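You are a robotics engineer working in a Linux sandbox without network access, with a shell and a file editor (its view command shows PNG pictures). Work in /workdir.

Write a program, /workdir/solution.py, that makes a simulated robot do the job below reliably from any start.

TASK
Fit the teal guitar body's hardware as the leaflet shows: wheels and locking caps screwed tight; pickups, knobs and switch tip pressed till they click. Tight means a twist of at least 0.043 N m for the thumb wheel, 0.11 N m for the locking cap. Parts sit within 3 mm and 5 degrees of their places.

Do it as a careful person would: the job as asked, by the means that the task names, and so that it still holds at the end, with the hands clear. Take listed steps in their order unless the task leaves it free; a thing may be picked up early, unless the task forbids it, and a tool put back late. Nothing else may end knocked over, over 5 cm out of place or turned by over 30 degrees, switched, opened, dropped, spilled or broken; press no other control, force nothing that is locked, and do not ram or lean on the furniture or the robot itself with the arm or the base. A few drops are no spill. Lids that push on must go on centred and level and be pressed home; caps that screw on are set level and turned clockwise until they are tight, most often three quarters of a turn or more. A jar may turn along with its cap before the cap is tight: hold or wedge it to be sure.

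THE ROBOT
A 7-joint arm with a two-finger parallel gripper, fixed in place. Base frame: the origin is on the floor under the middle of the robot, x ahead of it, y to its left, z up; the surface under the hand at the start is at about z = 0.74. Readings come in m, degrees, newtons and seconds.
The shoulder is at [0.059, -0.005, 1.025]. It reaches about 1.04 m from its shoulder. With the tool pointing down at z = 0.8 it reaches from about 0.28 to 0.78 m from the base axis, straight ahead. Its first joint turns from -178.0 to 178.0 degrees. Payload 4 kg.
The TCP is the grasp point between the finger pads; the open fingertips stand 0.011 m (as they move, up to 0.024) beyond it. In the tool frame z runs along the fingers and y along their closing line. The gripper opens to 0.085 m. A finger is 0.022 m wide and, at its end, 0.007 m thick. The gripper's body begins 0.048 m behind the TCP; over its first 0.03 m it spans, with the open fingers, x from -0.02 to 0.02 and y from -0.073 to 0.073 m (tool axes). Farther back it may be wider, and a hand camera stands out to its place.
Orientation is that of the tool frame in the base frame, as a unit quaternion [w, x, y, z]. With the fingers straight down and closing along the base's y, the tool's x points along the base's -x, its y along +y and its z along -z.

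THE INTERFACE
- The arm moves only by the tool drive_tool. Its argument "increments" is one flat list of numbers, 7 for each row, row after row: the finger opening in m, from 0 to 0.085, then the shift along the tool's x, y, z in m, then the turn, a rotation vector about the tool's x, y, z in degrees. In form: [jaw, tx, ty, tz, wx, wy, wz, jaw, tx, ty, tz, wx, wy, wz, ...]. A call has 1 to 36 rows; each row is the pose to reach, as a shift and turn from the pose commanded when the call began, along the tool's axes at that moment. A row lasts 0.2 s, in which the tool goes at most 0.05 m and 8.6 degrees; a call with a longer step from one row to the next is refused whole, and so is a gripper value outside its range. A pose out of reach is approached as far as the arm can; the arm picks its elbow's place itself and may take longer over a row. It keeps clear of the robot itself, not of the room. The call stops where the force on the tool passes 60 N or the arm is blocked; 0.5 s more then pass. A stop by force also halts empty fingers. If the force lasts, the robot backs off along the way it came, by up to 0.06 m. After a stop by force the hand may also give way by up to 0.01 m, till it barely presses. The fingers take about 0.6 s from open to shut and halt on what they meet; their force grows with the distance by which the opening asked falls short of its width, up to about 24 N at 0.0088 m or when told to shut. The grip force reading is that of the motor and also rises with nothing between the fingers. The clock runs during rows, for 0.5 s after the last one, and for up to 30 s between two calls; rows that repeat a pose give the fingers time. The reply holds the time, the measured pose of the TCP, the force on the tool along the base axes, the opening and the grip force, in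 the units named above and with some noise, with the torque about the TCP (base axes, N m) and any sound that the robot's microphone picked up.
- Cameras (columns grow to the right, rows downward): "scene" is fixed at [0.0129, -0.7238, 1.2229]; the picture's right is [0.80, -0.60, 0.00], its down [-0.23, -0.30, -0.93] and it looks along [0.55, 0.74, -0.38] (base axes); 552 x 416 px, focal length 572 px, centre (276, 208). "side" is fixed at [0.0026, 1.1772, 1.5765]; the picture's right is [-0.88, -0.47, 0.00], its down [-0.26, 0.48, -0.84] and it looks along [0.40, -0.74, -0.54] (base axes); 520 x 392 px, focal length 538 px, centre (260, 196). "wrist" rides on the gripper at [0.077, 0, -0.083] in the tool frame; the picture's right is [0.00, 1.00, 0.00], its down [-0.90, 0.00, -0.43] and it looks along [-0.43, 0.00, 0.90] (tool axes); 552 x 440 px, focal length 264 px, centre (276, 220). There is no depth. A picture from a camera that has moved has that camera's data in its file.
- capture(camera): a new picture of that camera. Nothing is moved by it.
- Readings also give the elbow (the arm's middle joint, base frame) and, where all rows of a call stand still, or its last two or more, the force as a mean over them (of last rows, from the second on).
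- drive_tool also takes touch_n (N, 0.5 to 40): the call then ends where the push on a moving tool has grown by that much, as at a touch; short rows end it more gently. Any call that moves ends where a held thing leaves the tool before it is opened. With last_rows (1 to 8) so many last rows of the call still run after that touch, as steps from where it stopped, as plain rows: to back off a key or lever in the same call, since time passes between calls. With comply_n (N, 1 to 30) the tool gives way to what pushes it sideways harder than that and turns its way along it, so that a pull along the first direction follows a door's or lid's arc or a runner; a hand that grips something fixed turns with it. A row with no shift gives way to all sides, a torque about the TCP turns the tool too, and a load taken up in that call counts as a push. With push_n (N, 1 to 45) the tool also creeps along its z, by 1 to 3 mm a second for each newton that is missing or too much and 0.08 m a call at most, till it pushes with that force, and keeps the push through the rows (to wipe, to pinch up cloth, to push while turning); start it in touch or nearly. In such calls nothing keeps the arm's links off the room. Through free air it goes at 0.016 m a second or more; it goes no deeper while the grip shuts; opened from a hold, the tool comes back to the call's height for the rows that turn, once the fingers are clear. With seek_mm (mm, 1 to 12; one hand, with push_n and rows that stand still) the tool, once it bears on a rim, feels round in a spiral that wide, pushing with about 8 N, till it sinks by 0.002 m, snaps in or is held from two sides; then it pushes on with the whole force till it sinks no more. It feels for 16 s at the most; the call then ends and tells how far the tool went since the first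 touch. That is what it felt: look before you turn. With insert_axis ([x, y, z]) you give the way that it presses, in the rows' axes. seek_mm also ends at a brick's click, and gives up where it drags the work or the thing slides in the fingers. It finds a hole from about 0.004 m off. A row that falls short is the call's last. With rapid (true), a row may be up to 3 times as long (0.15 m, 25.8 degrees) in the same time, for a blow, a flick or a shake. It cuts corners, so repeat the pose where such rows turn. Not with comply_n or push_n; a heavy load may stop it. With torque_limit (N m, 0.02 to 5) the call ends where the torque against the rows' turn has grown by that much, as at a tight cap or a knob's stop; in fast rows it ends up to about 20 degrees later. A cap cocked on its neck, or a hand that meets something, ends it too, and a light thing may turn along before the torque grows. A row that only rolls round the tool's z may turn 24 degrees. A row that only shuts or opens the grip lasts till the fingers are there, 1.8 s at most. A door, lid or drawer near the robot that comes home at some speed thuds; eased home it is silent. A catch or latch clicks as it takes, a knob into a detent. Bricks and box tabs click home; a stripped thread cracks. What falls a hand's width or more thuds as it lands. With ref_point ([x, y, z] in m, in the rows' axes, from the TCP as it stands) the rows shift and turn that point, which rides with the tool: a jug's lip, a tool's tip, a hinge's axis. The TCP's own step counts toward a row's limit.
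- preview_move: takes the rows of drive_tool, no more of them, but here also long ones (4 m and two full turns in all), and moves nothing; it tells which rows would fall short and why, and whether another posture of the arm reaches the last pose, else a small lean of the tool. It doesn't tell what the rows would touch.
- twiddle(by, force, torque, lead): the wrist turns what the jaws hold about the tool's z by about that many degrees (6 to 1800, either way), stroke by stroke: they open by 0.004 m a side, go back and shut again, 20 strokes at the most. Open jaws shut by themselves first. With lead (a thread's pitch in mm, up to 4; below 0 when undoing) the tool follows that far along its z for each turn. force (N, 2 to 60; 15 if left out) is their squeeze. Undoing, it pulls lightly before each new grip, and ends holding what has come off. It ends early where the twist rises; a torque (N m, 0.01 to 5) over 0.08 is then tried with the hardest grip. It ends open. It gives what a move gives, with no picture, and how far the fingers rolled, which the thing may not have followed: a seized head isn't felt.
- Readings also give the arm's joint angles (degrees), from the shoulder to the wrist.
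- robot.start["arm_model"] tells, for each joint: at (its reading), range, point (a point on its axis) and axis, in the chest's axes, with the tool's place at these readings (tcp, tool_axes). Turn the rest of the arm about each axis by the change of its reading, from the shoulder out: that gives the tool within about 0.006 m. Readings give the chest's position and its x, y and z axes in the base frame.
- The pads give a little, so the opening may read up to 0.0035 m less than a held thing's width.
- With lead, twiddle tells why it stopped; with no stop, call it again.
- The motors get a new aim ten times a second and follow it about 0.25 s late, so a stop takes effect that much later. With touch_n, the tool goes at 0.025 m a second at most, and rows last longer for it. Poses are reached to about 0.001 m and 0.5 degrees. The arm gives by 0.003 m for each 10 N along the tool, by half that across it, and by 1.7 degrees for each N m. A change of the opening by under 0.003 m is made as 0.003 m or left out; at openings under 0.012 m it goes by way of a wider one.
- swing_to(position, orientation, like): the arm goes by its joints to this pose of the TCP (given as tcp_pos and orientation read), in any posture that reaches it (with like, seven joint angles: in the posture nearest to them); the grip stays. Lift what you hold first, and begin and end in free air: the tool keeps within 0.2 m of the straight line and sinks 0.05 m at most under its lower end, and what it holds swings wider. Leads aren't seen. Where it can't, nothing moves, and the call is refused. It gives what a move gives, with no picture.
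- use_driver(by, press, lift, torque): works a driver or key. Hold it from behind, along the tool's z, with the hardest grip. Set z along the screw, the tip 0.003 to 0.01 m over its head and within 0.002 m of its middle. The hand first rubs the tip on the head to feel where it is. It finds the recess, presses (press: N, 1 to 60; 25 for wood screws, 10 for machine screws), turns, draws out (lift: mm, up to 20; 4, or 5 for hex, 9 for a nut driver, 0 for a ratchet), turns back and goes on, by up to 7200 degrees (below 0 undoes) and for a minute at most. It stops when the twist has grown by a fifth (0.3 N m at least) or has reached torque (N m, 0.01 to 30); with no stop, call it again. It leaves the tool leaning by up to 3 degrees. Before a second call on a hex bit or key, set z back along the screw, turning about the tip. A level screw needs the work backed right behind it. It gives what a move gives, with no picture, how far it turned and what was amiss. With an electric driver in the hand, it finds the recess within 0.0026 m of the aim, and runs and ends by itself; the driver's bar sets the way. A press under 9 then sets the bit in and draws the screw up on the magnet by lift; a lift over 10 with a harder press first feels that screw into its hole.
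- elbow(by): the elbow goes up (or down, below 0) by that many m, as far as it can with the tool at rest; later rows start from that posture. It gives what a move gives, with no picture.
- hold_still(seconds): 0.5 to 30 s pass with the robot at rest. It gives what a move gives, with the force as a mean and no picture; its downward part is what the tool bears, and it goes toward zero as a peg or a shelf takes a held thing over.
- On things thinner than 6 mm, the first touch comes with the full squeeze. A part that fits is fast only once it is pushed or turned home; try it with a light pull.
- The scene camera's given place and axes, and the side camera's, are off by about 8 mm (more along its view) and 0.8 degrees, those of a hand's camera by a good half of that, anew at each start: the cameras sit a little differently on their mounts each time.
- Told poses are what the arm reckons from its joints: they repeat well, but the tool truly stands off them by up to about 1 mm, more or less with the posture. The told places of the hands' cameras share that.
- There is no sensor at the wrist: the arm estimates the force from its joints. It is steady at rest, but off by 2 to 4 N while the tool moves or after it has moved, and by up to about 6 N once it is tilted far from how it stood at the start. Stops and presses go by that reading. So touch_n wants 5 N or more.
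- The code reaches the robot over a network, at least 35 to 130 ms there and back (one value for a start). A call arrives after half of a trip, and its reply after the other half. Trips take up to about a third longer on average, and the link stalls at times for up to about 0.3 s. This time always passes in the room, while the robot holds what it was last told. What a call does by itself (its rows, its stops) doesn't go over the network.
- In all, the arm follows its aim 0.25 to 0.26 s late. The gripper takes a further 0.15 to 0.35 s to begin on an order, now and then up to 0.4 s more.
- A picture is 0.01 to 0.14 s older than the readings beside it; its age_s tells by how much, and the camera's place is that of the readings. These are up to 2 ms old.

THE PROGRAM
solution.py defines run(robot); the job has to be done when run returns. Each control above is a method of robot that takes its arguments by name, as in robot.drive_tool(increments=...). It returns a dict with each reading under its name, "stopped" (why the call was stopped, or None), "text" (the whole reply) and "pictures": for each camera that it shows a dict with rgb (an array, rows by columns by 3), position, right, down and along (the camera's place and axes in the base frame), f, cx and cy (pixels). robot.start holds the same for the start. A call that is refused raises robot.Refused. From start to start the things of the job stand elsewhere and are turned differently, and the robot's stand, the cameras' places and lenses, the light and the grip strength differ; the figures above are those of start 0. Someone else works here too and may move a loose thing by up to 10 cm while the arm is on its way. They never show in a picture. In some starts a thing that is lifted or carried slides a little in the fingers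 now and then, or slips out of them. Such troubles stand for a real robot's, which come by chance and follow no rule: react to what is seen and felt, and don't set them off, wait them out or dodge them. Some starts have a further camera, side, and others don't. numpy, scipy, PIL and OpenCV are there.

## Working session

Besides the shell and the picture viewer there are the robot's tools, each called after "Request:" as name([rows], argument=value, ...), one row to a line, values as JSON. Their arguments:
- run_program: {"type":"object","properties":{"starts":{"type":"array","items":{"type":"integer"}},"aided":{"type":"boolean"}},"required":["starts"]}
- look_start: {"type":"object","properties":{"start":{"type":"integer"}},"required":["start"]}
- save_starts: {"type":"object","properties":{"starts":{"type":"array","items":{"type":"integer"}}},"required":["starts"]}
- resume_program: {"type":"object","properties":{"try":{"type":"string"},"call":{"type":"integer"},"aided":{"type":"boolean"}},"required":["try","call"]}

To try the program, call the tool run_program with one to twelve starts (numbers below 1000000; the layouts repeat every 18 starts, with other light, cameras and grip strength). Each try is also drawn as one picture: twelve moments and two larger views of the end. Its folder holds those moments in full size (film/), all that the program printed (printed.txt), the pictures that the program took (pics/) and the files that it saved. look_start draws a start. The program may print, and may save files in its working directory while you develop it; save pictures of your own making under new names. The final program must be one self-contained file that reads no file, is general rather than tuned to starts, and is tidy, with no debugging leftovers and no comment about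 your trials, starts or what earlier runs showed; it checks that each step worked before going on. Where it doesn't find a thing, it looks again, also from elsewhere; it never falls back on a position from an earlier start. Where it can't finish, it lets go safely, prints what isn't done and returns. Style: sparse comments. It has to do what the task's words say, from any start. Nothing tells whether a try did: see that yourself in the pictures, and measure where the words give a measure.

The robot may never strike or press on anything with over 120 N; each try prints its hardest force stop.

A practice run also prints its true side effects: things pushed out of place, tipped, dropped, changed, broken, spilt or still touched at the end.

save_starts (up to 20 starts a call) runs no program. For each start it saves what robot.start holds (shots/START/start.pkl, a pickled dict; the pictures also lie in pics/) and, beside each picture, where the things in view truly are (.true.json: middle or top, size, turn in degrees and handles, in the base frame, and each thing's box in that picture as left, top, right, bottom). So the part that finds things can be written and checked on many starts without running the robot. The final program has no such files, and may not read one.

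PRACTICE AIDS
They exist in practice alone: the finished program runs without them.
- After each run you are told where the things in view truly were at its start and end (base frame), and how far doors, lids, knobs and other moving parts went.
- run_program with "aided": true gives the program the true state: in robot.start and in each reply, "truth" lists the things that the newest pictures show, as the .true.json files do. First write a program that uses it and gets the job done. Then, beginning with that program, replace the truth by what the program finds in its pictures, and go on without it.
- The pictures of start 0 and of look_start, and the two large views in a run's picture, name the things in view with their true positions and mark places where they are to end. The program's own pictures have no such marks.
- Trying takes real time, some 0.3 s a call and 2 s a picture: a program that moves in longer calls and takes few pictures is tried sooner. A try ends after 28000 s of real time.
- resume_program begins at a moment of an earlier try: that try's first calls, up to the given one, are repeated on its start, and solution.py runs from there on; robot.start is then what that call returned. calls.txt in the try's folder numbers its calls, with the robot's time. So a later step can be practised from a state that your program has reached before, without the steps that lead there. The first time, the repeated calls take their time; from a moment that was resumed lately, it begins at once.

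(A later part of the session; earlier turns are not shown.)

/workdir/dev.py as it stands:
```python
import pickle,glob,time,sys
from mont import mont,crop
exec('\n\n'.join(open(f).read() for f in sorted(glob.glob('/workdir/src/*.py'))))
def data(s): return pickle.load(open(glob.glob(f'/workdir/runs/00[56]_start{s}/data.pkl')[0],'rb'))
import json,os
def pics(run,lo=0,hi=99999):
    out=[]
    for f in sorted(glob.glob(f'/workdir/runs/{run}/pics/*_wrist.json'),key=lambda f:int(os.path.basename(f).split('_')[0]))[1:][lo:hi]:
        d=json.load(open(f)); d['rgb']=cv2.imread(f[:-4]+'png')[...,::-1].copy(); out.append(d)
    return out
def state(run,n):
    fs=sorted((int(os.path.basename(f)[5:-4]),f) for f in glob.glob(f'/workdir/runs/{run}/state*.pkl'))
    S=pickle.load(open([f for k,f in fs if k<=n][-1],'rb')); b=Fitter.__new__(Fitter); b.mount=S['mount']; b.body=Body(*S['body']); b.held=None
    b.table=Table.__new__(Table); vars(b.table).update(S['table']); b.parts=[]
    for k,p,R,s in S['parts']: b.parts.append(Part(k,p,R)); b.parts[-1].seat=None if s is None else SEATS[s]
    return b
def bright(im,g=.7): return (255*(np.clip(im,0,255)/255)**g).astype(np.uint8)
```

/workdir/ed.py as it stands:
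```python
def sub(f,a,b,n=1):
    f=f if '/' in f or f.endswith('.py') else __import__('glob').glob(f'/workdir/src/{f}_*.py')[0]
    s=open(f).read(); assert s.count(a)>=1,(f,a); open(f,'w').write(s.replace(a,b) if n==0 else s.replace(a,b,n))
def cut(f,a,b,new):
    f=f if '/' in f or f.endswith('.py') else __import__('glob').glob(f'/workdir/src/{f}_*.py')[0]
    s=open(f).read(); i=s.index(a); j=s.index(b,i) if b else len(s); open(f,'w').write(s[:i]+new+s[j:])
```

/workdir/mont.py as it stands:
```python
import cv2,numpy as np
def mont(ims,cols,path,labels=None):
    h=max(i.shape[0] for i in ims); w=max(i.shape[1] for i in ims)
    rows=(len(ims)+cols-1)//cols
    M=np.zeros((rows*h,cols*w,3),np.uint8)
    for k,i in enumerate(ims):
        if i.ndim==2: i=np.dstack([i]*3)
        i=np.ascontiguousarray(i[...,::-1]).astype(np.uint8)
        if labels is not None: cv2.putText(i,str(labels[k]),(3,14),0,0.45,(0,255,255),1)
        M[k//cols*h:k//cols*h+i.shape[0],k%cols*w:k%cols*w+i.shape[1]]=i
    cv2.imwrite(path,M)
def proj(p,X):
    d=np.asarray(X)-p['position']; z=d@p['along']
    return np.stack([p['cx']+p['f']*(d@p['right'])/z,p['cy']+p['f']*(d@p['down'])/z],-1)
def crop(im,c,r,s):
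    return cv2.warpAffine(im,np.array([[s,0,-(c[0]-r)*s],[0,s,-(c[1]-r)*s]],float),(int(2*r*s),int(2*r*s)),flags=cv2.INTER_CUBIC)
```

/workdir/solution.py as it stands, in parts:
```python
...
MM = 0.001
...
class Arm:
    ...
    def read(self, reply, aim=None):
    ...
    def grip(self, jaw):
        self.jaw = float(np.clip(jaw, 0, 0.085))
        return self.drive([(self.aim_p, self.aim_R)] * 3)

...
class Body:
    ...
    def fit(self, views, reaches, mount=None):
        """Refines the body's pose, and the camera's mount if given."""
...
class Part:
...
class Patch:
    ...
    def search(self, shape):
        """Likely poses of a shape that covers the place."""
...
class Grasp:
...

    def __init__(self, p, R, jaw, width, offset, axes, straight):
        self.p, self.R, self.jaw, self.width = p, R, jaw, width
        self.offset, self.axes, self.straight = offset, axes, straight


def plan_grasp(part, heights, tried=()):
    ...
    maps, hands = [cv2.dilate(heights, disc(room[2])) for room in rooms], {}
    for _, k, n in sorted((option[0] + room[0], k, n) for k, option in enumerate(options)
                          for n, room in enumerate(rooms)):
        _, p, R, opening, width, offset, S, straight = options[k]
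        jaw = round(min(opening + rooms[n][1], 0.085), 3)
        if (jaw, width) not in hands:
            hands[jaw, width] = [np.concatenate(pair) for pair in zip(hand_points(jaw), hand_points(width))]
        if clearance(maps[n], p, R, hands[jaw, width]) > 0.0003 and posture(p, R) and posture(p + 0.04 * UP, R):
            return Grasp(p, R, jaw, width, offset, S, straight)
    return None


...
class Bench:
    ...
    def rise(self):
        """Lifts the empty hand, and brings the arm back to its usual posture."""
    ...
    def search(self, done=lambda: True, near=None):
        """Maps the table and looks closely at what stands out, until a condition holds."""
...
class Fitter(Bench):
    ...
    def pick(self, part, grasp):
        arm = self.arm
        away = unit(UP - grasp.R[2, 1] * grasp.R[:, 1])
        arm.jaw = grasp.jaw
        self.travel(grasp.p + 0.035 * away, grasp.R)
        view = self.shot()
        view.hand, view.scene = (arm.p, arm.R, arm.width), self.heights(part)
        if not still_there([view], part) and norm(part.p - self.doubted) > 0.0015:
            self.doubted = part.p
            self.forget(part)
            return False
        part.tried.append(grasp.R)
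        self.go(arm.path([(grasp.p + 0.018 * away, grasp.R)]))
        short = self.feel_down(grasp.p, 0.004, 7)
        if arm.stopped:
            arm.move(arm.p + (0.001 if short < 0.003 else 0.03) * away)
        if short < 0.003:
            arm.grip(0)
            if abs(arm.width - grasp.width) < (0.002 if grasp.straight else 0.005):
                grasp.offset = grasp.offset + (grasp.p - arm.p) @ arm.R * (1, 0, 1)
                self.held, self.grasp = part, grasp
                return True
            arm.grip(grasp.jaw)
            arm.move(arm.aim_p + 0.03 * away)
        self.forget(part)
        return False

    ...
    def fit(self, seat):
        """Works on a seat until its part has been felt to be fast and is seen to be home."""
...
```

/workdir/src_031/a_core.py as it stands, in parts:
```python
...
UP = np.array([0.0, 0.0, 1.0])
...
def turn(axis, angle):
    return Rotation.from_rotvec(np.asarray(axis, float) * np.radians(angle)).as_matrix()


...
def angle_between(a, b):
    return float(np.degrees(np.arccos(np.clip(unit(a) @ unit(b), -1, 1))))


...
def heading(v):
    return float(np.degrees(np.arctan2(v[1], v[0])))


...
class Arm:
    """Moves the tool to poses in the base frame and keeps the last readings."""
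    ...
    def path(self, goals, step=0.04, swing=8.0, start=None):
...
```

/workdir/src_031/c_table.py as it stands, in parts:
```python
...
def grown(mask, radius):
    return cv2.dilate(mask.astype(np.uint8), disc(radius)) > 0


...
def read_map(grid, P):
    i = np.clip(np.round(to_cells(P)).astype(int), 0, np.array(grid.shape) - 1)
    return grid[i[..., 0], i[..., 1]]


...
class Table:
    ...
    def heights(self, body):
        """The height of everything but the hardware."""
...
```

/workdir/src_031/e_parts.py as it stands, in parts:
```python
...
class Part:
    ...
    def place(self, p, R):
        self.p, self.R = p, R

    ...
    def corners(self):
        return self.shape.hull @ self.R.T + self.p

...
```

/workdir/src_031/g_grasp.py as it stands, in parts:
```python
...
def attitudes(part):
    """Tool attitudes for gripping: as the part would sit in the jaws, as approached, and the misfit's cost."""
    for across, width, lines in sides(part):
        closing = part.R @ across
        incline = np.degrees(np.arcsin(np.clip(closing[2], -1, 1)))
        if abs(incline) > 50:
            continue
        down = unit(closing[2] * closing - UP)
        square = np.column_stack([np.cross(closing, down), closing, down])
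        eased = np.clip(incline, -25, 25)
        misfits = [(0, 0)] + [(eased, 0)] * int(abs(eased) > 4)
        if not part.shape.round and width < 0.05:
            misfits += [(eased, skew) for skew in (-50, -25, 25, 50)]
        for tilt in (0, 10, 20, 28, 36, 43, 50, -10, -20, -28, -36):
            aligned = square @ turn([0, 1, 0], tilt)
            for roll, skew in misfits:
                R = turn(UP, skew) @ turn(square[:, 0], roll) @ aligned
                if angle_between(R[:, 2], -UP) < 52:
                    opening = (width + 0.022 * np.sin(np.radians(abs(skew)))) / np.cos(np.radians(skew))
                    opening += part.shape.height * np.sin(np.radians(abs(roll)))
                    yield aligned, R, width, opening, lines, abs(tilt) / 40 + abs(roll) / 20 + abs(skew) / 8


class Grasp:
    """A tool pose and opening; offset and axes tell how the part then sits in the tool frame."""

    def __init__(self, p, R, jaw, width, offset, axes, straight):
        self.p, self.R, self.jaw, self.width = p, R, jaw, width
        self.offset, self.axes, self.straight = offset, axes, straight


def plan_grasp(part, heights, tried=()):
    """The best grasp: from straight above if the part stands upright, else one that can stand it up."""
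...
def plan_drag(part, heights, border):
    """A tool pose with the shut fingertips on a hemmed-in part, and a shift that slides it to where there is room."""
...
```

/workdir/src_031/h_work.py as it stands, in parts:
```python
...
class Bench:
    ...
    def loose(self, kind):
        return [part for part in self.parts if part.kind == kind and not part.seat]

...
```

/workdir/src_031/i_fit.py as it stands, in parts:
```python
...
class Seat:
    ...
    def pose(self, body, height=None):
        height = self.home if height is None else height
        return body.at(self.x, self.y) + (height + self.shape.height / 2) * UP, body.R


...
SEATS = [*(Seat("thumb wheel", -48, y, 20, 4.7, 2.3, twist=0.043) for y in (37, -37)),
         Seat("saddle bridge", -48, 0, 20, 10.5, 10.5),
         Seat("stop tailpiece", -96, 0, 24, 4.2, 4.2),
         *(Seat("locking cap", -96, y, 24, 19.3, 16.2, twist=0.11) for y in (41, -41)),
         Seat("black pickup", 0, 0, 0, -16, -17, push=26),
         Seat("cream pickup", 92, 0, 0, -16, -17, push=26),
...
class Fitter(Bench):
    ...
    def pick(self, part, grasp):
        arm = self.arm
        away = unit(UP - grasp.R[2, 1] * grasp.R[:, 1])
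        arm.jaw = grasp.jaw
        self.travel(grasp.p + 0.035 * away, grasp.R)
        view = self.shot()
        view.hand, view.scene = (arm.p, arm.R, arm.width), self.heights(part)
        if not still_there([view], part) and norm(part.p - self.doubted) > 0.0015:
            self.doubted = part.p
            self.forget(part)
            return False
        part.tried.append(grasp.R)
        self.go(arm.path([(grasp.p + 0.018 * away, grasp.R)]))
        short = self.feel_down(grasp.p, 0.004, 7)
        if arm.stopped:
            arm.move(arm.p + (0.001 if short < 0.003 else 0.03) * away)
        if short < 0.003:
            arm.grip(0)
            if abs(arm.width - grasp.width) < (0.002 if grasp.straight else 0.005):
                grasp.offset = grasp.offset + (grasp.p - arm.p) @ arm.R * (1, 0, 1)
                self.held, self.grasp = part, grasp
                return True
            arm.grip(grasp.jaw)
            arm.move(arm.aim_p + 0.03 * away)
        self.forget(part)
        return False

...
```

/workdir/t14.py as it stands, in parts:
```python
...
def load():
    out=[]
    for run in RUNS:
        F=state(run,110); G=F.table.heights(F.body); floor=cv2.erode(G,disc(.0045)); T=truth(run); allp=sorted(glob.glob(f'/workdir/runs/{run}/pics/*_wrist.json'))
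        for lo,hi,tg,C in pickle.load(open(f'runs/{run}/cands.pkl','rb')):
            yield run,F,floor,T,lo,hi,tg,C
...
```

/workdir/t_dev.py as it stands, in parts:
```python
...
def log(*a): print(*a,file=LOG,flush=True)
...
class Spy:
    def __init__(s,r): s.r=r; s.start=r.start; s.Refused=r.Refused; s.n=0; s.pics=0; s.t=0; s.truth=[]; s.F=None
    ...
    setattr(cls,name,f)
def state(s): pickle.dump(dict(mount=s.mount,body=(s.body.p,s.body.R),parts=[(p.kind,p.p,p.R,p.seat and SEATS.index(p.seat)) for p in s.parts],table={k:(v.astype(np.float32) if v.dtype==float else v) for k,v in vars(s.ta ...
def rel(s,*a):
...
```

View /workdir/v/a.png

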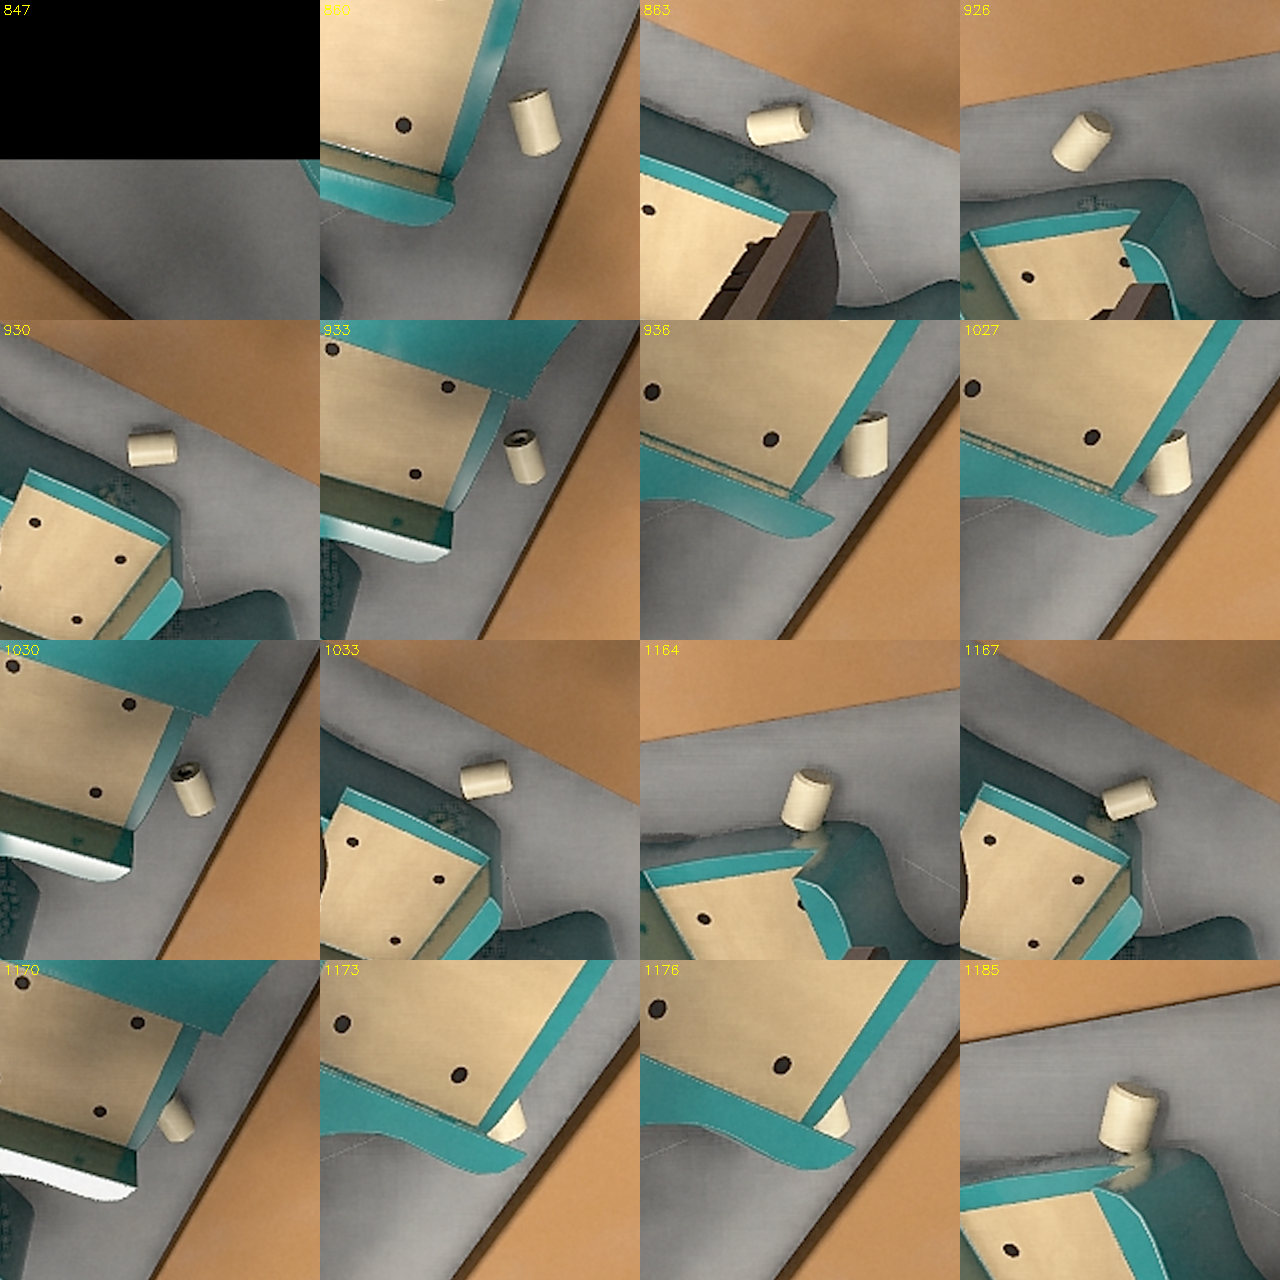

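```bash
cd /workdir && cat ds.py; echo ------; cat dr.py; echo -----; tail -30 ds1.log; echo ----; cat t_res.py | head -60; cat ed.py; cat build.py
```

```text
from dev import *
import re
cv2.setNumThreads(1)
SHP={'thumb wheel':'WHEEL','locking cap':'CAP','saddle bridge':'BRIDGE','stop tailpiece':'TAILPIECE','guitar pickup':'PICKUP','volume knob':'KNOB','tone knob':'KNOB','switch tip':'TIP'}
def truth(run):
    s=int(run.split('start')[1])%18; T=[]
    for f in glob.glob(f'/workdir/shots/{s}/pics/*.true.json'):
        for t in json.load(open(f))['things']:
            if t['name'] in SHP and all(norm(np.array(t['centre'])-u['centre'])>.002 for u in T): T.append(t)
    return T
def looks(run,upto=' fit '):
    L=[]; lines=open(f'/workdir/runs/{run}/log.txt').read().split('\n')
    for i,l in enumerate(lines):
        if upto and upto in l: break
        m=re.match(r' *c(\d+) p(\d+) look_at (\[[^]]*\])',l)
        if m:
            nx=[int(re.search(r'c\d+ p(\d+)',x).group(1)) for x in lines[i+1:i+12] if re.search(r'c\d+ p(\d+)',x)]
            if nx and 1<nx[0]-int(m.group(2))<11: L.append((int(m.group(1)),int(m.group(2)),nx[0],np.array(eval(m.group(3))),l))
    return L
if __name__=='__main__':
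  for run in sys.argv[1:]:
    F=state(run,110); G=F.table.heights(F.body); floor=cv2.erode(G,disc(.0045)); out=[]
    for c,lo,hi,tg,l in looks(run)[:45]:
        vs=[View(q,F.mount) for q in pics(run,lo,min(hi,lo+5))]; P=Patch(vs,tg,float(read_map(G,tg)))
        for v in vs: v.scene=floor
        out.append((lo,min(hi,lo+5),tg,{n:P.search(globals()[n]) for n in set(SHP.values())}))
    pickle.dump(out,open(f'runs/{run}/cands.pkl','wb')); print(run,len(out),flush=True)
------
import sys,re,glob
tot=ok=0
for run in sorted(glob.glob(f'/workdir/runs/{sys.argv[1]}_start*')):
    L=open(run+'/log.txt').read(); B=re.split(r'\n(?=c\d+ p\d+ fit \[)',L)[1:]
    for b in B:
        if 'DROP' not in b and 'FAILED' not in b and 'left the tool' not in b: continue
        c=[int(x) for x in re.findall(r'\bc(\d+) p\d+',b)]; kind=re.search(r'fit \[([a-z ]+) ',b).group(1)
        T=re.findall(r'TRUTH (?:guitar )?(?:\w+ )?'+kind.split()[-1]+r' .*? tilt (\S+) body (\[.*?\])',b)
        n=lambda s:len(re.findall(s,b)); f=re.search('FAILED (.*)',b); tot+=1; ok+=not f
        if f or max(c)-c[0]>int(sys.argv[2]):
            print(run[-3:],f'c{c[0]}',kind,'calls',max(c)-c[0],'drops',n('DROP'),'maps',n('map_table'),'pickF',n('pick .*-> False'),'put',n('put_down \n'),'hN',n('height_on.*-> None'),' '.join(f"T{t}{p.replace('.0','').replace(' ','')}" for t,p in T[:3]),'FAIL '+f.group(1)[-18:] if f else '')
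print(ok,tot)
-----
011_start29 13
011_start35 32
014_start36 15
014_start37 45
014_start38 13
----
# ---- practice harness: go on from a saved state
import glob,os
CASES=eval(open('/workdir/cases.txt').read())
def _run(robot):
    def when(c): return float([l.split()[1] for l in open(f'/workdir/runs/{c[0]}/calls.txt') if l.split()[0]==str(c[1])][0])
    name,call,seats,last=min(CASES,key=lambda c:abs(when(c)-robot.start['time']))
    fs=sorted((int(os.path.basename(f)[5:-4]),f) for f in glob.glob(f'/workdir/runs/{name}/state*.pkl'))
    S=pickle.load(open([f for k,f in fs if k<=call][-1],'rb')); b=Fitter(robot); b.mount=S['mount']; b.body=Body(*S['body']); b.measured=True
    b.table=Table.__new__(Table); vars(b.table).update(S['table'])
    for k,p,R,s in S['parts']:
        if s is not None or k!=SEATS[seats[0]].kind: b.parts.append(Part(k,p,R)); b.parts[-1].seat=None if s is None else SEATS[s]
    b.last=np.array(last); b.arm.jaw=b.arm.width
    try:
        for s in seats: b.fit(SEATS[s])
    except Unfinished as e: print(e)
    b.rise()
def sub(f,a,b,n=1):
    f=f if '/' in f or f.endswith('.py') else __import__('glob').glob(f'/workdir/src/{f}_*.py')[0]
    s=open(f).read(); assert s.count(a)>=1,(f,a); open(f,'w').write(s.replace(a,b) if n==0 else s.replace(a,b,n))
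def cut(f,a,b,new):
    f=f if '/' in f or f.endswith('.py') else __import__('glob').glob(f'/workdir/src/{f}_*.py')[0]
    s=open(f).read(); i=s.index(a); j=s.index(b,i) if b else len(s); open(f,'w').write(s[:i]+new+s[j:])
import sys
open('solution.py','w').write('\n\n'.join(open(f).read() for f in sys.argv[1:]))
```

```bash
cd /workdir && cat src/b_body.py | sed -n 1,135p
```

```text
# ---------------------------------------------------------------- pictures

class View:
    """A wrist picture with the camera's pose, corrected for how the camera sits on its mount."""

    def __init__(self, picture, mount):
        self.image = picture["rgb"].astype(np.float32)
        axes = np.array([picture["right"], picture["down"], picture["along"]], float).T
        self.told = np.array(picture["position"], float), Rotation.from_matrix(axes).as_matrix()
        self.f = picture["f"]
        self.centre = np.array([picture["cx"], picture["cy"]]) - 0.5
        self.hand = self.scene = None
        self.remount(mount)

    def remount(self, mount):
        self.eye = self.told[0] + self.told[1] @ mount[:3]
        self.axes = self.told[1] @ spin(mount[3:])

    def project(self, X):
        d = (X - self.eye) @ self.axes
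        return self.centre + self.f * d[..., :2] / np.maximum(d[..., 2:], 1e-3)

    def sample(self, q, image=None):
        image = self.image if image is None else image
        flat = q.reshape(-1, 2).astype(np.float32)
        grid = np.pad(flat, ((0, -len(flat) % 256), (0, 0))).reshape(-1, 256, 2)
        out = cv2.remap(image, grid, None, cv2.INTER_LINEAR, borderMode=cv2.BORDER_REPLICATE)
        return out.reshape(-1, *image.shape[2:])[:len(flat)].reshape(q.shape[:-1] + image.shape[2:])

    def clear(self, q):
        """Which image points lie in the picture and off the open fingers."""
        u, v = np.abs(q[..., 0] - self.centre[0]), q[..., 1]
        limit = np.where(u < 68, 375, 250 + np.maximum(u - 135, 0) * 0.6)
        return (u < self.centre[0] - 4) & (v > 4) & (v < limit)

    def shows(self, P):
        """Which points lie in the picture with nothing known in front of them."""
        q = self.project(P)
        if self.hand is None:
            shown = self.clear(q)
        else:
            shown = (np.abs(q - self.centre) < self.centre - 4).all(1) & ~behind_fingers(self.eye, P, *self.hand)
        if self.scene is not None:
            ray = P[:, None] + unit(self.eye - P)[:, None] * (0.7 * MM * np.arange(1, 11)[:, None] ** 2)
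            shown &= (ray[..., 2] > read_map(self.scene, ray) - 0.003).all(1)
        return shown

    def normals(self, P, T):
        """Image points and image normals of edge points with tangents T."""
        q = self.project(P)
        t = unit(self.project(P + 1e-4 * T) - q)
        return q, np.stack([t[..., 1], -t[..., 0]], -1)

    def edges(self, q, n, reach, contrast):
        """The offset along n, and the strength, of the best edge near each image point."""
        s = np.arange(-reach - 1.5, reach + 1.51, 0.5)
        line = q[:, None] + n[:, None] * s[:, None]
        side = np.stack([-n[:, 1], n[:, 0]], -1)[:, None]
        profile = sum(self.sample(line + k * side) for k in (-1, 0, 1)) / 3
        g, s = contrast(profile[:, 2:] - profile[:, :-2], profile), s[1:-1]
        peak = np.zeros(g.shape, bool)
        peak[:, 2:-2] = (g[:, 2:-2] >= g[:, 1:-3]) & (g[:, 2:-2] >= g[:, 3:-1])
        worth = np.sqrt(np.maximum(g, 0)) * peak * np.exp(-0.5 * (s / reach) ** 2)
        k, i = np.clip(worth.argmax(1), 2, len(s) - 3), np.arange(len(q))
        w = np.maximum(g[i[:, None], k[:, None] + np.arange(-2, 3)] - 0.5 * g[i, k, None], 0)
        return s[k] + 0.5 * (w @ np.arange(-2, 3)) / (w.sum(1) + 1e-9), g[i, k] * (worth.max(1) > 0)


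def tealness(rgb):
    return (rgb[..., 1] + rgb[..., 2]) / 2 - rgb[..., 0]


def solve(residuals, prior, stiffness, rounds=4, tolerance=0.6):
    """Robust Gauss-Newton; each parameter is also drawn towards its prior with a stiffness."""
    x = np.zeros(len(prior))
    r0 = residuals(x)
    J = np.stack([(residuals(h) - r0) / 1e-5 for h in 1e-5 * np.eye(len(x))], 1)
    for _ in range(rounds):
        w = 1 / (1 + ((r0 + J @ x) / tolerance) ** 2)
        H = (J.T * w) @ J + np.diag(stiffness ** 2)
        x = np.linalg.solve(H, stiffness ** 2 * prior - (J.T * w) @ r0)
    return x, r0 + J @ x


# The table is mapped from above on this grid.
CELL = 1.5 * MM
GRID_X, GRID_Y = np.arange(0.15, 1.05, CELL), np.arange(-0.8, 0.8, CELL)
GRID = np.stack(np.meshgrid(GRID_X, GRID_Y, indexing="ij"), -1)


def to_cells(P):
    return (np.asarray(P)[..., :2] - (GRID_X[0], GRID_Y[0])) / CELL


def fill(canvas, outline, value):
    corners = np.round(to_cells(outline)[:, ::-1] * 16).astype(np.int32)
    return cv2.fillPoly(canvas, [corners], float(value), shift=4)


def from_above(view, z):
    """The picture laid on a level plane, and where that is valid."""
    q = view.project(np.dstack([GRID, np.full(GRID.shape[:2], z)]))
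    return view.sample(q), view.clear(q)


# ---------------------------------------------------------------- the guitar body

# Body frame: on its top at the middle of the rear pickup's cavity, x towards the neck.
OUTLINE = MM * np.array([
    (201.9, 34.2), (205.2, 52.2), (208.0, 67.0), (207.5, 79.0), (203.3, 96.7), (195.1, 107.8),
    (177.4, 117.9), (141.5, 125.5), (114.6, 121.6), (102.7, 118.4), (78.7, 111.4), (48.6, 101.9),
    (27.2, 104.7), (6.2, 114.1), (-11.8, 122.4), (-35.9, 133.7), (-77.7, 150.2), (-98.1, 151.9),
    (-109.3, 150.6), (-141.8, 141.7), (-156.3, 132.7), (-165.0, 125.8), (-176.4, 111.2),
    (-185.1, 96.4), (-191.2, 81.3), (-201.6, 42.9), (-203.2, 10.0), (-203.3, -2.0),
    (-200.6, -37.9), (-198.1, -55.8), (-191.0, -79.6), (-181.0, -103.4), (-169.9, -121.4),
    (-161.7, -129.6), (-155.7, -133.7), (-147.0, -139.3), (-132.0, -146.0), (-117.2, -151.0),
    (-93.4, -155.6), (-75.6, -155.3), (-45.7, -148.1), (-27.8, -141.3), (-6.6, -129.1),
    (26.4, -107.9), (41.4, -104.5), (50.5, -104.7), (62.6, -105.4), (86.7, -110.6),
    (113.6, -119.2), (143.4, -119.0), (164.5, -113.2), (175.3, -104.2), (177.0, -101.3),
    (176.5, -92.0), (169.9, -83.7), (155.0, -72.0), (146.7, -60.2), (144.2, -50.8),
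    (146.6, -44.9), (155.3, -39.5), (173.5, -37.1), (182.5, -37.8),
    (194.0, -37.5), (200.0, -30.0), (202.0, 0.0)])
BODY_HEIGHT = 42 * MM
SWITCH = (154, 84)


def rectangle(x, y, length, width):
    return MM * np.array([(x + a * length / 2, y + b * width / 2)
                          for a, b in ((1, -1), (1, 1), (-1, 1), (-1, -1))])


CAVITIES = [rectangle(0, 0, 39.6, 71.5), rectangle(92, 0, 39.6, 71.5)]
NECK_POCKET = rectangle(164.7, 0, 70, 56.3)
```

```bash
cd /workdir && cat > mc.py <<'E'
from dev import *
cv2.setNumThreads(1)
def cases(seed,n):
    rng=np.random.default_rng(seed); runs=sorted(glob.glob('runs/03[01]_start*')); out=[]
    while len(out)<n:
        run=runs[rng.integers(len(runs))]; ks=sorted(int(os.path.basename(f)[5:-4]) for f in glob.glob(run+'/state*.pkl'))[1:]
        k=ks[rng.integers(len(ks))]; F=state(os.path.basename(run),k); done=sum(bool(p.seat) for p in F.parts)
        if done>12: continue
        seat=SEATS[done]; L=F.loose(seat.kind)
        if not L: continue
        src=L[rng.integers(len(L))]; H=F.heights(src); sh=seat.shape
        for _ in range(3):
            t=rng.random(); xy=src.p[:2]*t+(1-t)*seat.pose(F.body)[0][:2]+rng.normal(size=2)*0.025
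            if sh.round: tilt=rng.choice([0,90,180],p=[.3,.6,.1] if sh.height>.6*sh.width else [.6,.05,.35]); R=turn(UP,rng.uniform(0,360))@turn([0,1,0],tilt)
            else: R=turn(UP,rng.uniform(0,360))@turn([0,1,0],rng.choice([0,90,180,270],p=[.5,.2,.1,.2]))
            for tr in range(200):
                P=np.vstack([sh.P,sh.P*.5])@R.T; z=read_map(H,P[:,:2]+xy); lo=read_map(H,xy)
                if z.max()<lo+1e-3 and np.mean(z>lo-1e-3)>.7: break
                xy=xy+rng.normal(size=2)*.003
            else: continue
            out.append((os.path.basename(run),k,F.parts.index(src),np.r_[xy,lo-P[:,2].min()],R))
    return out
def setup(c):
    F=state(c[0],c[1]); part=F.parts[c[2]]; part.place(c[3],c[4]); return F,part
if __name__=='__main__':
    seed=int(sys.argv[1]); C=cases(seed,int(sys.argv[2])); res=[]
    for c in C:
        F,part=setup(c); H=F.heights(part); t=time.time(); g=plan_grasp(part,H); d=None
        if g is None:
            d=plan_drag(part,H,grown(~F.table.top,0.03))
            print(len(res),part.kind,'T%.0f'%part.tilt,((part.p-F.body.p)@F.body.R*1e3).round().tolist(),'drag',None if d is None else (d[2]*1e3).round().tolist(),'%.0fs'%(time.time()-t),flush=True)
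        res.append((c,g is not None,d is not None))
        pickle.dump(res,open(f'mc{seed}.pkl','wb'))
E
export OMP_NUM_THREADS=1 OPENBLAS_NUM_THREADS=1; (timeout 540 python3 mc.py 1 300 > o1.txt 2>&1 &) ; timeout 540 python3 mc.py 2 300 > o2.txt 2>&1; sleep 2; cat o1.txt o2.txt; python3 -c "
import pickle
for s in (1,2):
    r=pickle.load(open(f'mc{s}.pkl','rb')); print(len(r),sum(not x[1] for x in r),sum(not x[1] and not x[2] for x in r))"
```

```text
75 locking cap T90 [83.0, 26.0, -9.0] drag [-23.0, -8.0, 0.0] 8s
162 locking cap T90 [4.0, 16.0, -9.0] drag [-14.0, 4.0, 0.0] 9s
164 locking cap T90 [141.0, 13.0, -9.0] drag [-14.0, -23.0, 0.0] 10s
181 switch tip T90 [213.0, 19.0, -36.0] drag None 13s
230 locking cap T0 [87.0, -17.0, -11.0] drag [14.0, -6.0, 0.0] 4s
291 locking cap T90 [140.0, -17.0, -9.0] drag [15.0, -22.0, 0.0] 10s
56 locking cap T90 [224.0, 107.0, -33.0] drag [32.0, 9.0, 0.0] 4s
67 locking cap T90 [139.0, -14.0, -9.0] drag [14.0, -23.0, 0.0] 16s
98 locking cap T90 [-74.0, 42.0, 9.0] drag [30.0, -5.0, 0.0] 3s
103 locking cap T0 [103.0, 26.0, -11.0] drag [-24.0, 11.0, 0.0] 5s
169 locking cap T90 [-68.0, 31.0, 9.0] drag [42.0, 0.0, 0.0] 4s
174 locking cap T180 [94.0, -21.0, -11.0] drag [18.0, 3.0, 0.0] 9s
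185 locking cap T90 [179.0, -18.0, -9.0] drag [14.0, 4.0, 0.0] 14s
300 6 1
300 7 0
```

```bash
cd /workdir && python3 - <<'E'
from ed import *
cut('g','''        if not part.shape.round and width < 0.05:''','''

class Grasp''','''        if (45 < part.tilt < 135 and abs(incline) < 8) if part.shape.round else width < 0.05:
            misfits += [(eased, skew) for skew in (-50, -25, 25, 50)]
        for tilt in (0, 10, 20, 28, 36, 43, 50, -10, -20, -28, -36):
            aligned = square @ turn([0, 1, 0], tilt)
            for roll, skew in misfits:
                R = turn(UP, skew) @ turn(square[:, 0], roll) @ aligned
                if angle_between(R[:, 2], -UP) < 52:
                    opening = (width + 0.022 * np.sin(np.radians(abs(skew)))) / np.cos(np.radians(skew))
                    opening += part.shape.height * np.sin(np.radians(abs(roll)))
                    cost = abs(tilt) / 40 + abs(roll) / 20 + abs(skew) / 8
                    if skew and part.shape.round:
                        opening, cost = np.ptp(part.corners() @ R[:, 1]), cost + 20
                    yield aligned, R, width, opening, lines, cost
''')
E
cat > mc2.py <<'E'
from mc import *
C=[c for s in (1,2) for c,g,d in pickle.load(open(f'mc{s}.pkl','rb')) if not g]
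for c in C[int(sys.argv[1])::2]:
    F,part=setup(c); H=F.heights(part); t=time.time(); g=plan_grasp(part,H)
    print(part.kind,'T%.0f'%part.tilt,((part.p-F.body.p)@F.body.R*1e3).round().tolist(),'axis %.0f'%heading(F.body.R.T@part.R[:,2]),g and (g.jaw,round(g.width,4),round(angle_between(g.R[:,2],-UP)),(g.offset*1e3).round(1).tolist()),'%.0fs'%(time.time()-t),flush=True)
E
export OMP_NUM_THREADS=1 OPENBLAS_NUM_THREADS=1; python3 mc2.py 0 > o1.txt 2>&1 & python3 mc2.py 1 > o2.txt 2>&1; wait; cat o1.txt o2.txt
```

```text
locking cap T90 [83.0, 26.0, -9.0] axis 68 None 3s
locking cap T90 [141.0, 13.0, -9.0] axis -122 None 3s
locking cap T0 [87.0, -17.0, -11.0] axis 0 None 1s
locking cap T90 [224.0, 107.0, -33.0] axis -25 (np.float64(0.032), np.float64(0.014), 10, [0.0, 0.0, 25.2]) 1s
locking cap T90 [-74.0, 42.0, 9.0] axis 43 (np.float64(0.028), 0.0176, 20, [-0.9, -0.0, 23.5]) 2s
locking cap T90 [-68.0, 31.0, 9.0] axis -67 (np.float64(0.028), np.float64(0.014), 20, [-0.0, -0.0, 23.2]) 2s
locking cap T90 [179.0, -18.0, -9.0] axis 60 None 3s
locking cap T90 [4.0, 16.0, -9.0] axis -78 (np.float64(0.026), np.float64(0.014), 28, [12.0, -0.0, 26.2]) 3s
switch tip T90 [213.0, 19.0, -36.0] axis 139 (np.float64(0.024), 0.0118, 10, [-7.0, -0.0, 23.1]) 3s
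locking cap T90 [140.0, -17.0, -9.0] axis 71 None 3s
locking cap T90 [139.0, -14.0, -9.0] axis 26 None 3s
locking cap T0 [103.0, 26.0, -11.0] axis 0 None 1s
locking cap T180 [94.0, -21.0, -11.0] axis 84 None 1s
```

```bash
cd /workdir && grep -l " drag " runs/*/log.txt | while read f; do echo "== $f"; grep -A6 " drag " $f | grep -E "drag|look_at|pick" | cut -c1-190 | head -9; done 2>/dev/null | head -90
```

```text
== runs/021_start204/log.txt
    c24 p8 drag <saddle bridge [0.4783, 0.0626, 0.7891] T94 s0.68> -> True 
    c30 p8 look_at [0.5001, 0.056, 0.7891] -> (<saddle bridge [0.4997, 0.0561, 0.789] T91 s0.70>) 
    c54 p16 pick <saddle bridge [0.4997, 0.0561, 0.789] T91 s0.70> G(straight=False tilt1 yaw-2 jaw0.023 off[-43.0, 1.9, 26.2]) -> True w0.0094 j[6.0, 39.0, -0.0, 97.0, -1.0, 44.0, -7.0]
== runs/022_start204/log.txt
    c81 p26 drag <stop tailpiece [0.4775, 0.0778, 0.7924] T0 s0.70> -> False 
== runs/023_start205/log.txt
    c129 p42 drag <stop tailpiece [0.5101, 0.1249, 0.788] T180 s0.57> -> True 
    c133 p42 look_at [0.5703, 0.1302, 0.788] -> (<stop tailpiece [0.5684, 0.1303, 0.7883] T179 s0.58>) 
    c157 p50 pick <stop tailpiece [0.5684, 0.1303, 0.7883] T179 s0.58> G(straight=False tilt20 yaw-2 jaw0.032 off[-10.9, -0.0, 25.6]) -> True w0.0179 j[10.0, 59.0, -1.0, 57.0, -4.0, 83.0, -1
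    c167 p51 look_at [0.5363, 0.3434, 0.7556] -> (<stop tailpiece [0.5365, 0.345, 0.756] T178 s0.63>) 
== runs/024_start210/log.txt
    c12 p4 drag <locking cap [0.6727, -0.1947, 0.747] T0 s0.75> -> True 
    c16 p4 look_at [0.5828, -0.1798, 0.747] -> (<locking cap [0.5797, -0.1787, 0.747] T0 s0.83>) 
    c28 p8 pick <locking cap [0.5797, -0.1787, 0.747] T0 s0.83> G(straight=True tilt0 yaw67 jaw0.032 off[0.0, 0.0, 20.1]) -> True w0.0179 j[-29.0, 52.0, -18.0, 83.0, 20.0, 48.0, 71.0]
```

```bash
cd /workdir && python3 - <<'E'
from ed import *
sub('g','''    def __init__(self, p, R, jaw, width, offset, axes, straight):
        self.p, self.R, self.jaw, self.width = p, R, jaw, width
''','''    def __init__(self, p, R, jaw, opening, width, offset, axes, straight):
        self.p, self.R, self.jaw, self.opening, self.width = p, R, jaw, opening, width
''')
sub('g','return Grasp(p, R, jaw, width, offset, S, straight)','return Grasp(p, R, jaw, opening, width, offset, S, straight)')
sub('i','''            arm.grip(0)
            if abs(arm.width - grasp.width) <''','''            arm.grip(0)
            if part.shape.round and abs(arm.width - grasp.opening) + MM < min(abs(arm.width - grasp.width), 0.006):
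                # Taken askew, it has wedged as it lay.
                grasp.width, grasp.axes = arm.width, grasp.R.T @ part.R
            if abs(arm.width - grasp.width) <''')
E
cat > t_tip.py <<'E'
# ---- practice harness
def _run(robot):
    b=Fitter(robot); b.arm.jaw=b.arm.width; b.search()
    for s in SEATS[:12]: b.parts.append(Part(s.kind,*s.pose(b.body))); b.parts[-1].seat=s
    b.last=np.array([0.565,-0.182,0.746])
    try: b.fit(SEATS[12])
    except Unfinished as e: print(e)
    b.rise()
E
cp solution.py sol_032_final.py; python3 build.py src/*.py t_dev.py t_tip.py; python3 -c "import ast;ast.parse(open('solution.py').read())"
```

```text
(no output)
```

Request:
resume_program(try="032_start70015", call=889)

```text
start 70015: the program ran to its end; ended at 2210 s after 291 calls; force stops 0; side effects: none; picture: runs/033_start70015/film.png
truly, at the start (base frame, m): guitar body middle [0.593, 0.03, 0.773], turned -90.0 degrees; saddle bridge middle [0.448, 0.43, 0.747], turned 85.0 degrees; stop tailpiece middle [0.523, -0.189, 0.749], turned -92.0 degrees; thumb wheel middle [0.596, 0.496, 0.744], turned 15.0 degrees; locking cap middle [0.642, -0.29, 0.756], turned -106.0 degrees; thumb wheel middle [0.629, 0.394, 0.753], turned 28.0 degrees; locking cap middle [0.468, -0.323, 0.756], turned 149.0 degrees; guitar pickup middle [0.795, -0.245, 0.755], turned 104.0 degrees; guitar pickup middle [0.528, 0.31, 0.764], turned 180.0 degrees; volume knob middle [0.585, -0.438, 0.747], turned -174.0 degrees; volume knob middle [0.49, -0.384, 0.747], turned 130.0 degrees; tone knob middle [0.56, 0.398, 0.756], turned -74.0 degrees; tone knob middle [0.495, 0.459, 0.747], turned 83.0 degrees; switch tip middle [0.625, -0.251, 0.755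], turned -50.0 degrees; beige hardware board middle [0.593, 0.345, 0.744], turned -90.0 degrees
truly, at the end (base frame, m): guitar body middle [0.593, 0.03, 0.773], turned -90.0 degrees; saddle bridge middle [0.596, 0.081, 0.799], turned -90.0 degrees; stop tailpiece middle [0.596, 0.129, 0.792], turned -90.0 degrees; thumb wheel middle [0.558, 0.08, 0.788], turned -33.0 degrees; locking cap middle [0.636, 0.128, 0.805], turned -81.0 degrees; thumb wheel middle [0.632, 0.08, 0.788], turned 7.0 degrees; locking cap middle [0.554, 0.128, 0.805], turned -173.0 degrees; guitar pickup middle [0.595, -0.06, 0.78], turned 90.0 degrees; guitar pickup middle [0.595, 0.032, 0.78], turned 90.0 degrees; volume knob middle [0.505, 0.07, 0.791], turned -128.0 degrees; volume knob middle [0.465, 0.102, 0.791], turned 180.0 degrees; tone knob middle [0.474, 0.166, 0.791], turned -93.0 degrees; tone knob middle [0.508, 0.132, 0.791], turned 46.0 degrees; switch tip middle [0.679, -0.122, 0.799], turned 119.0 degrees; brown hardware board middle [0.593, -0.275, 0.744], turned -90.0 degrees
```

```bash
cd /workdir && cut -c1-220 runs/033_start70015/log.txt
```

```text
c0 p0 search 
    c0 p0 rise  -> None 
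      body True 0.62 [0. 0. 0.]
  c0 p0 map_table  -> None (None, '[0.5959, 0.0325, 0.782]', [-4.9, 1.3, 1.6, 0.9, 1.5, 4.9])
c78 p25 fit [switch tip 154,84]
  c78 p25 fetch switch tip
    c78 p25 rise  -> None 
    c80 p25 look_at [0.565, -0.182, 0.746] 0.0500 -> () 
    c92 p29 search _ [0.565, -0.182, 0.746]
        c92 p29 rise  -> None 
      c92 p29 map_table  -> None (None, '[0.5959, 0.0325, 0.782]', [-4.9, 1.3, 1.6, 0.9, 1.5, 4.9])
      c149 p47 look_at [0.585, -0.1865, 0.751] 0.0000 -> (<switch tip [0.5867, -0.1873, 0.7463] T91 s0.84>) 
      c177 p56 feel_down [0.5854, -0.1983, 0.7675] 0.0040 7 -> -0.0001 
    c173 p55 pick <switch tip [0.5867, -0.1873, 0.7463] T91 s0.84> G(straight=False tilt36 yaw-93 jaw0.033 off[3.2, 0.0, 23.9]) -> False w0.0329 j[-33.0, 63.0, 7.0, 60.0, -35.0, 83.0, -43.0]
    c181 p56 look_at [0.5867, -0.1873, 0.7463] 0.0000 -> (<switch tip [0.6034, -0.1809, 0.7465] T92 s0.76>) 
      c209 p65 feel_down [0.6052, -0.1997, 0.7657] 0.0040 7 -> -0.0005 
    c205 p64 pick <switch tip [0.6034, -0.1809, 0.7465] T92 s0.76> G(straight=False tilt43 yaw97 jaw0.026 off[0.8, 0.0, 26.9]) -> False w0.026 j[-44.0, 79.0, -35.0, 34.0, 0.0, 97.0, 124.0]
    c213 p65 rise  -> None 
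    c215 p65 look_at [0.6034, -0.1809, 0.7465] 0.0000 -> (<switch tip [0.6062, -0.1789, 0.7465] T92 s0.78>) 
      c243 p74 feel_down [0.6034, -0.1976, 0.7656] 0.0040 7 -> -0.0000 
    c239 p73 pick <switch tip [0.6062, -0.1789, 0.7465] T92 s0.78> G(straight=False tilt43 yaw81 jaw0.018 off[0.8, -0.0, 26.9]) -> True w0.012 j[-54.0, 78.0, -46.0, 53.0, 6.0, 76.0, 112.0]
    c245 p74 put_down 
      c246 p74 feel_down [0.5937, -0.2682, 0.7757] -> 0.0044 
    c249 p74 look_at [0.5818, -0.2779, 0.7581] 0.0500 -> (<switch tip [0.5846, -0.2755, 0.7579] T0 s0.71>) 
      c265 p79 feel_down [0.5846, -0.2755, 0.7767] 0.0040 7 -> -0.0003 
    c261 p78 pick <switch tip [0.5846, -0.2755, 0.7579] T0 s0.71> G(straight=True tilt0 yaw-28 jaw0.026 off[0.0, 0.0, 18.8]) -> True w0.0116 j[-32.0, 54.0, -7.0, 72.0, 7.0, 54.0, -5.0]
  c267 p79 set_on [switch tip 154,84]
    c267 p79 look_in_hand  -> (V -0.0004 0.8267) 
    c270 p80 look_in_hand  -> (V -0.0001 0.8246) 
    c273 p81 feel_down [0.6796, -0.1211, 0.8206] -> 0.0029 tool xy [-0.   0.6] h 14.6 F[-0.5, -0.3, 9.0]
      ! drive_tool 18 [0.6796, -0.1215, 0.817] 0.0116 [-3.2, -0.4, 11.6] ['heard: snap']
  c277 p81 height_on [switch tip 154,84] -> 0.0086 (0.7334 [-0.2, -0.0, 0.1] 0.8687)
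c289 p85 rise  -> None 
END 291 85 2209.9 311
```

```bash
cd /workdir && cat > t61.py <<'E'
from dev import *
from mont import proj
P=pics('033_start70015'); print(len(P)); off=len(P)-85
ims=[];L=[47,48,49,55,56,57,58,64,65,66,67,73]
for n in L:
    d={k:np.array(v) for k,v in P[n+off].items()}; c=proj(d,[0.595,-0.183,0.746]); ims.append(bright(crop(d['rgb'],c,100,1.6)))
mont(ims,4,'v/a.png',L)
F=state('033_start70015',100)
E
python3 t61.py
```

```text
85
```

View /workdir/v/a.png

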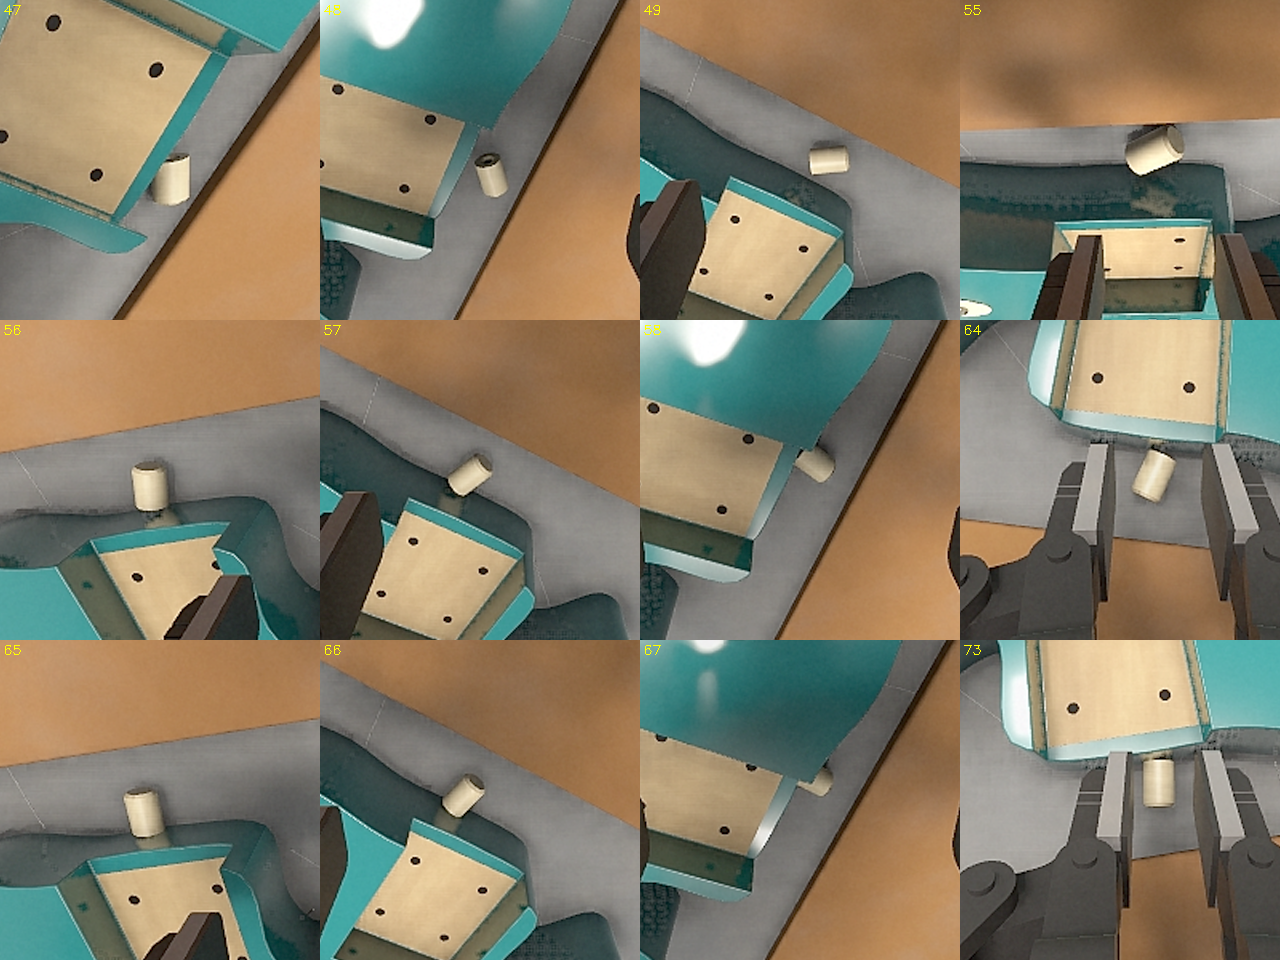

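```bash
cd /workdir && python3 - <<'E'
from ed import *
sub('g','''    def __init__(self, p, R, jaw, opening, width, offset, axes, straight):
        self.p, self.R, self.jaw, self.opening, self.width = p, R, jaw, opening, width
''','''    def __init__(self, p, R, jaw, width, offset, axes, straight):
        self.p, self.R, self.jaw, self.width = p, R, jaw, width
''')
sub('g','return Grasp(p, R, jaw, opening, width, offset, S, straight)','return Grasp(p, R, jaw, width, offset, S, straight)')
cut('i','''            if part.shape.round and abs(arm.width - grasp.opening)''','''            if abs(arm.width - grasp.width) < (''','''            if part.shape.round and not grasp.straight and 0.006 < arm.width < 2 * part.shape.reach + 0.002:
                # It may have turned or wedged in the jaws, but can still be taken to a free place.
                grasp.width = arm.width
''')
sub('t_dev.py',"def state(s):","""_grip=Arm.grip
def grip(s,j):
    r=_grip(s,j)
    if j==0: log('      shut',s.width)
    return r
Arm.grip=grip
def state(s):""")
E
diff -r src src_031; python3 build.py src/*.py t_dev.py t_tip.py
```

```text
diff -r src/g_grasp.py src_031/g_grasp.py
56c56
<         if (45 < part.tilt < 135 and abs(incline) < 8) if part.shape.round else width < 0.05:
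---
>         if not part.shape.round and width < 0.05:
65,68c65
<                     cost = abs(tilt) / 40 + abs(roll) / 20 + abs(skew) / 8
<                     if skew and part.shape.round:
<                         opening, cost = np.ptp(part.corners() @ R[:, 1]), cost + 20
<                     yield aligned, R, width, opening, lines, cost
---
>                     yield aligned, R, width, opening, lines, abs(tilt) / 40 + abs(roll) / 20 + abs(skew) / 8
diff -r src/i_fit.py src_031/i_fit.py
93,95d92
<             if part.shape.round and not grasp.straight and 0.006 < arm.width < 2 * part.shape.reach + 0.002:
<                 # It may have turned or wedged in the jaws, but can still be taken to a free place.
<                 grasp.width = arm.width
```

Request:
resume_program(try="032_start70015", call=889)

```text
start 70015: the program ran to its end; ended at 2391 s after 428 calls; force stops 0; side effects: none; picture: runs/034_start70015/film.png
truly, at the start (base frame, m): guitar body middle [0.593, 0.03, 0.773], turned -90.0 degrees; saddle bridge middle [0.448, 0.43, 0.747], turned 85.0 degrees; stop tailpiece middle [0.523, -0.189, 0.749], turned -92.0 degrees; thumb wheel middle [0.596, 0.496, 0.744], turned 15.0 degrees; locking cap middle [0.642, -0.29, 0.756], turned -106.0 degrees; thumb wheel middle [0.629, 0.394, 0.753], turned 28.0 degrees; locking cap middle [0.468, -0.323, 0.756], turned 149.0 degrees; guitar pickup middle [0.795, -0.245, 0.755], turned 104.0 degrees; guitar pickup middle [0.528, 0.31, 0.764], turned 180.0 degrees; volume knob middle [0.585, -0.438, 0.747], turned -174.0 degrees; volume knob middle [0.49, -0.384, 0.747], turned 130.0 degrees; tone knob middle [0.56, 0.398, 0.756], turned -74.0 degrees; tone knob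 middle [0.495, 0.459, 0.747], turned 83.0 degrees; switch tip middle [0.625, -0.251, 0.755], turned -50.0 degrees; beige hardware board middle [0.593, 0.345, 0.744], turned -90.0 degrees
truly, at the end (base frame, m): guitar body middle [0.594, 0.032, 0.773], turned -90.0 degrees; saddle bridge middle [0.596, 0.082, 0.799], turned -90.0 degrees; stop tailpiece middle [0.596, 0.13, 0.792], turned -90.0 degrees; thumb wheel middle [0.558, 0.082, 0.788], turned -33.0 degrees; locking cap middle [0.636, 0.13, 0.805], turned -81.0 degrees; thumb wheel middle [0.632, 0.082, 0.788], turned 7.0 degrees; locking cap middle [0.554, 0.13, 0.805], turned -173.0 degrees; guitar pickup middle [0.596, -0.058, 0.78], turned 90.0 degrees; guitar pickup middle [0.595, 0.034, 0.78], turned 90.0 degrees; volume knob middle [0.505, 0.071, 0.791], turned -128.0 degrees; volume knob middle [0.465, 0.103, 0.791], turned 180.0 degrees; tone knob middle [0.474, 0.167, 0.791], turned -93.0 degrees; tone knob middle [0.508, 0.133, 0.791], turned 46.0 degrees; switch tip middle [0.68, -0.12, 0.799], turned 45.0 degrees; brown hardware board middle [0.593, -0.275, 0.744], turned -90.0 degrees
```

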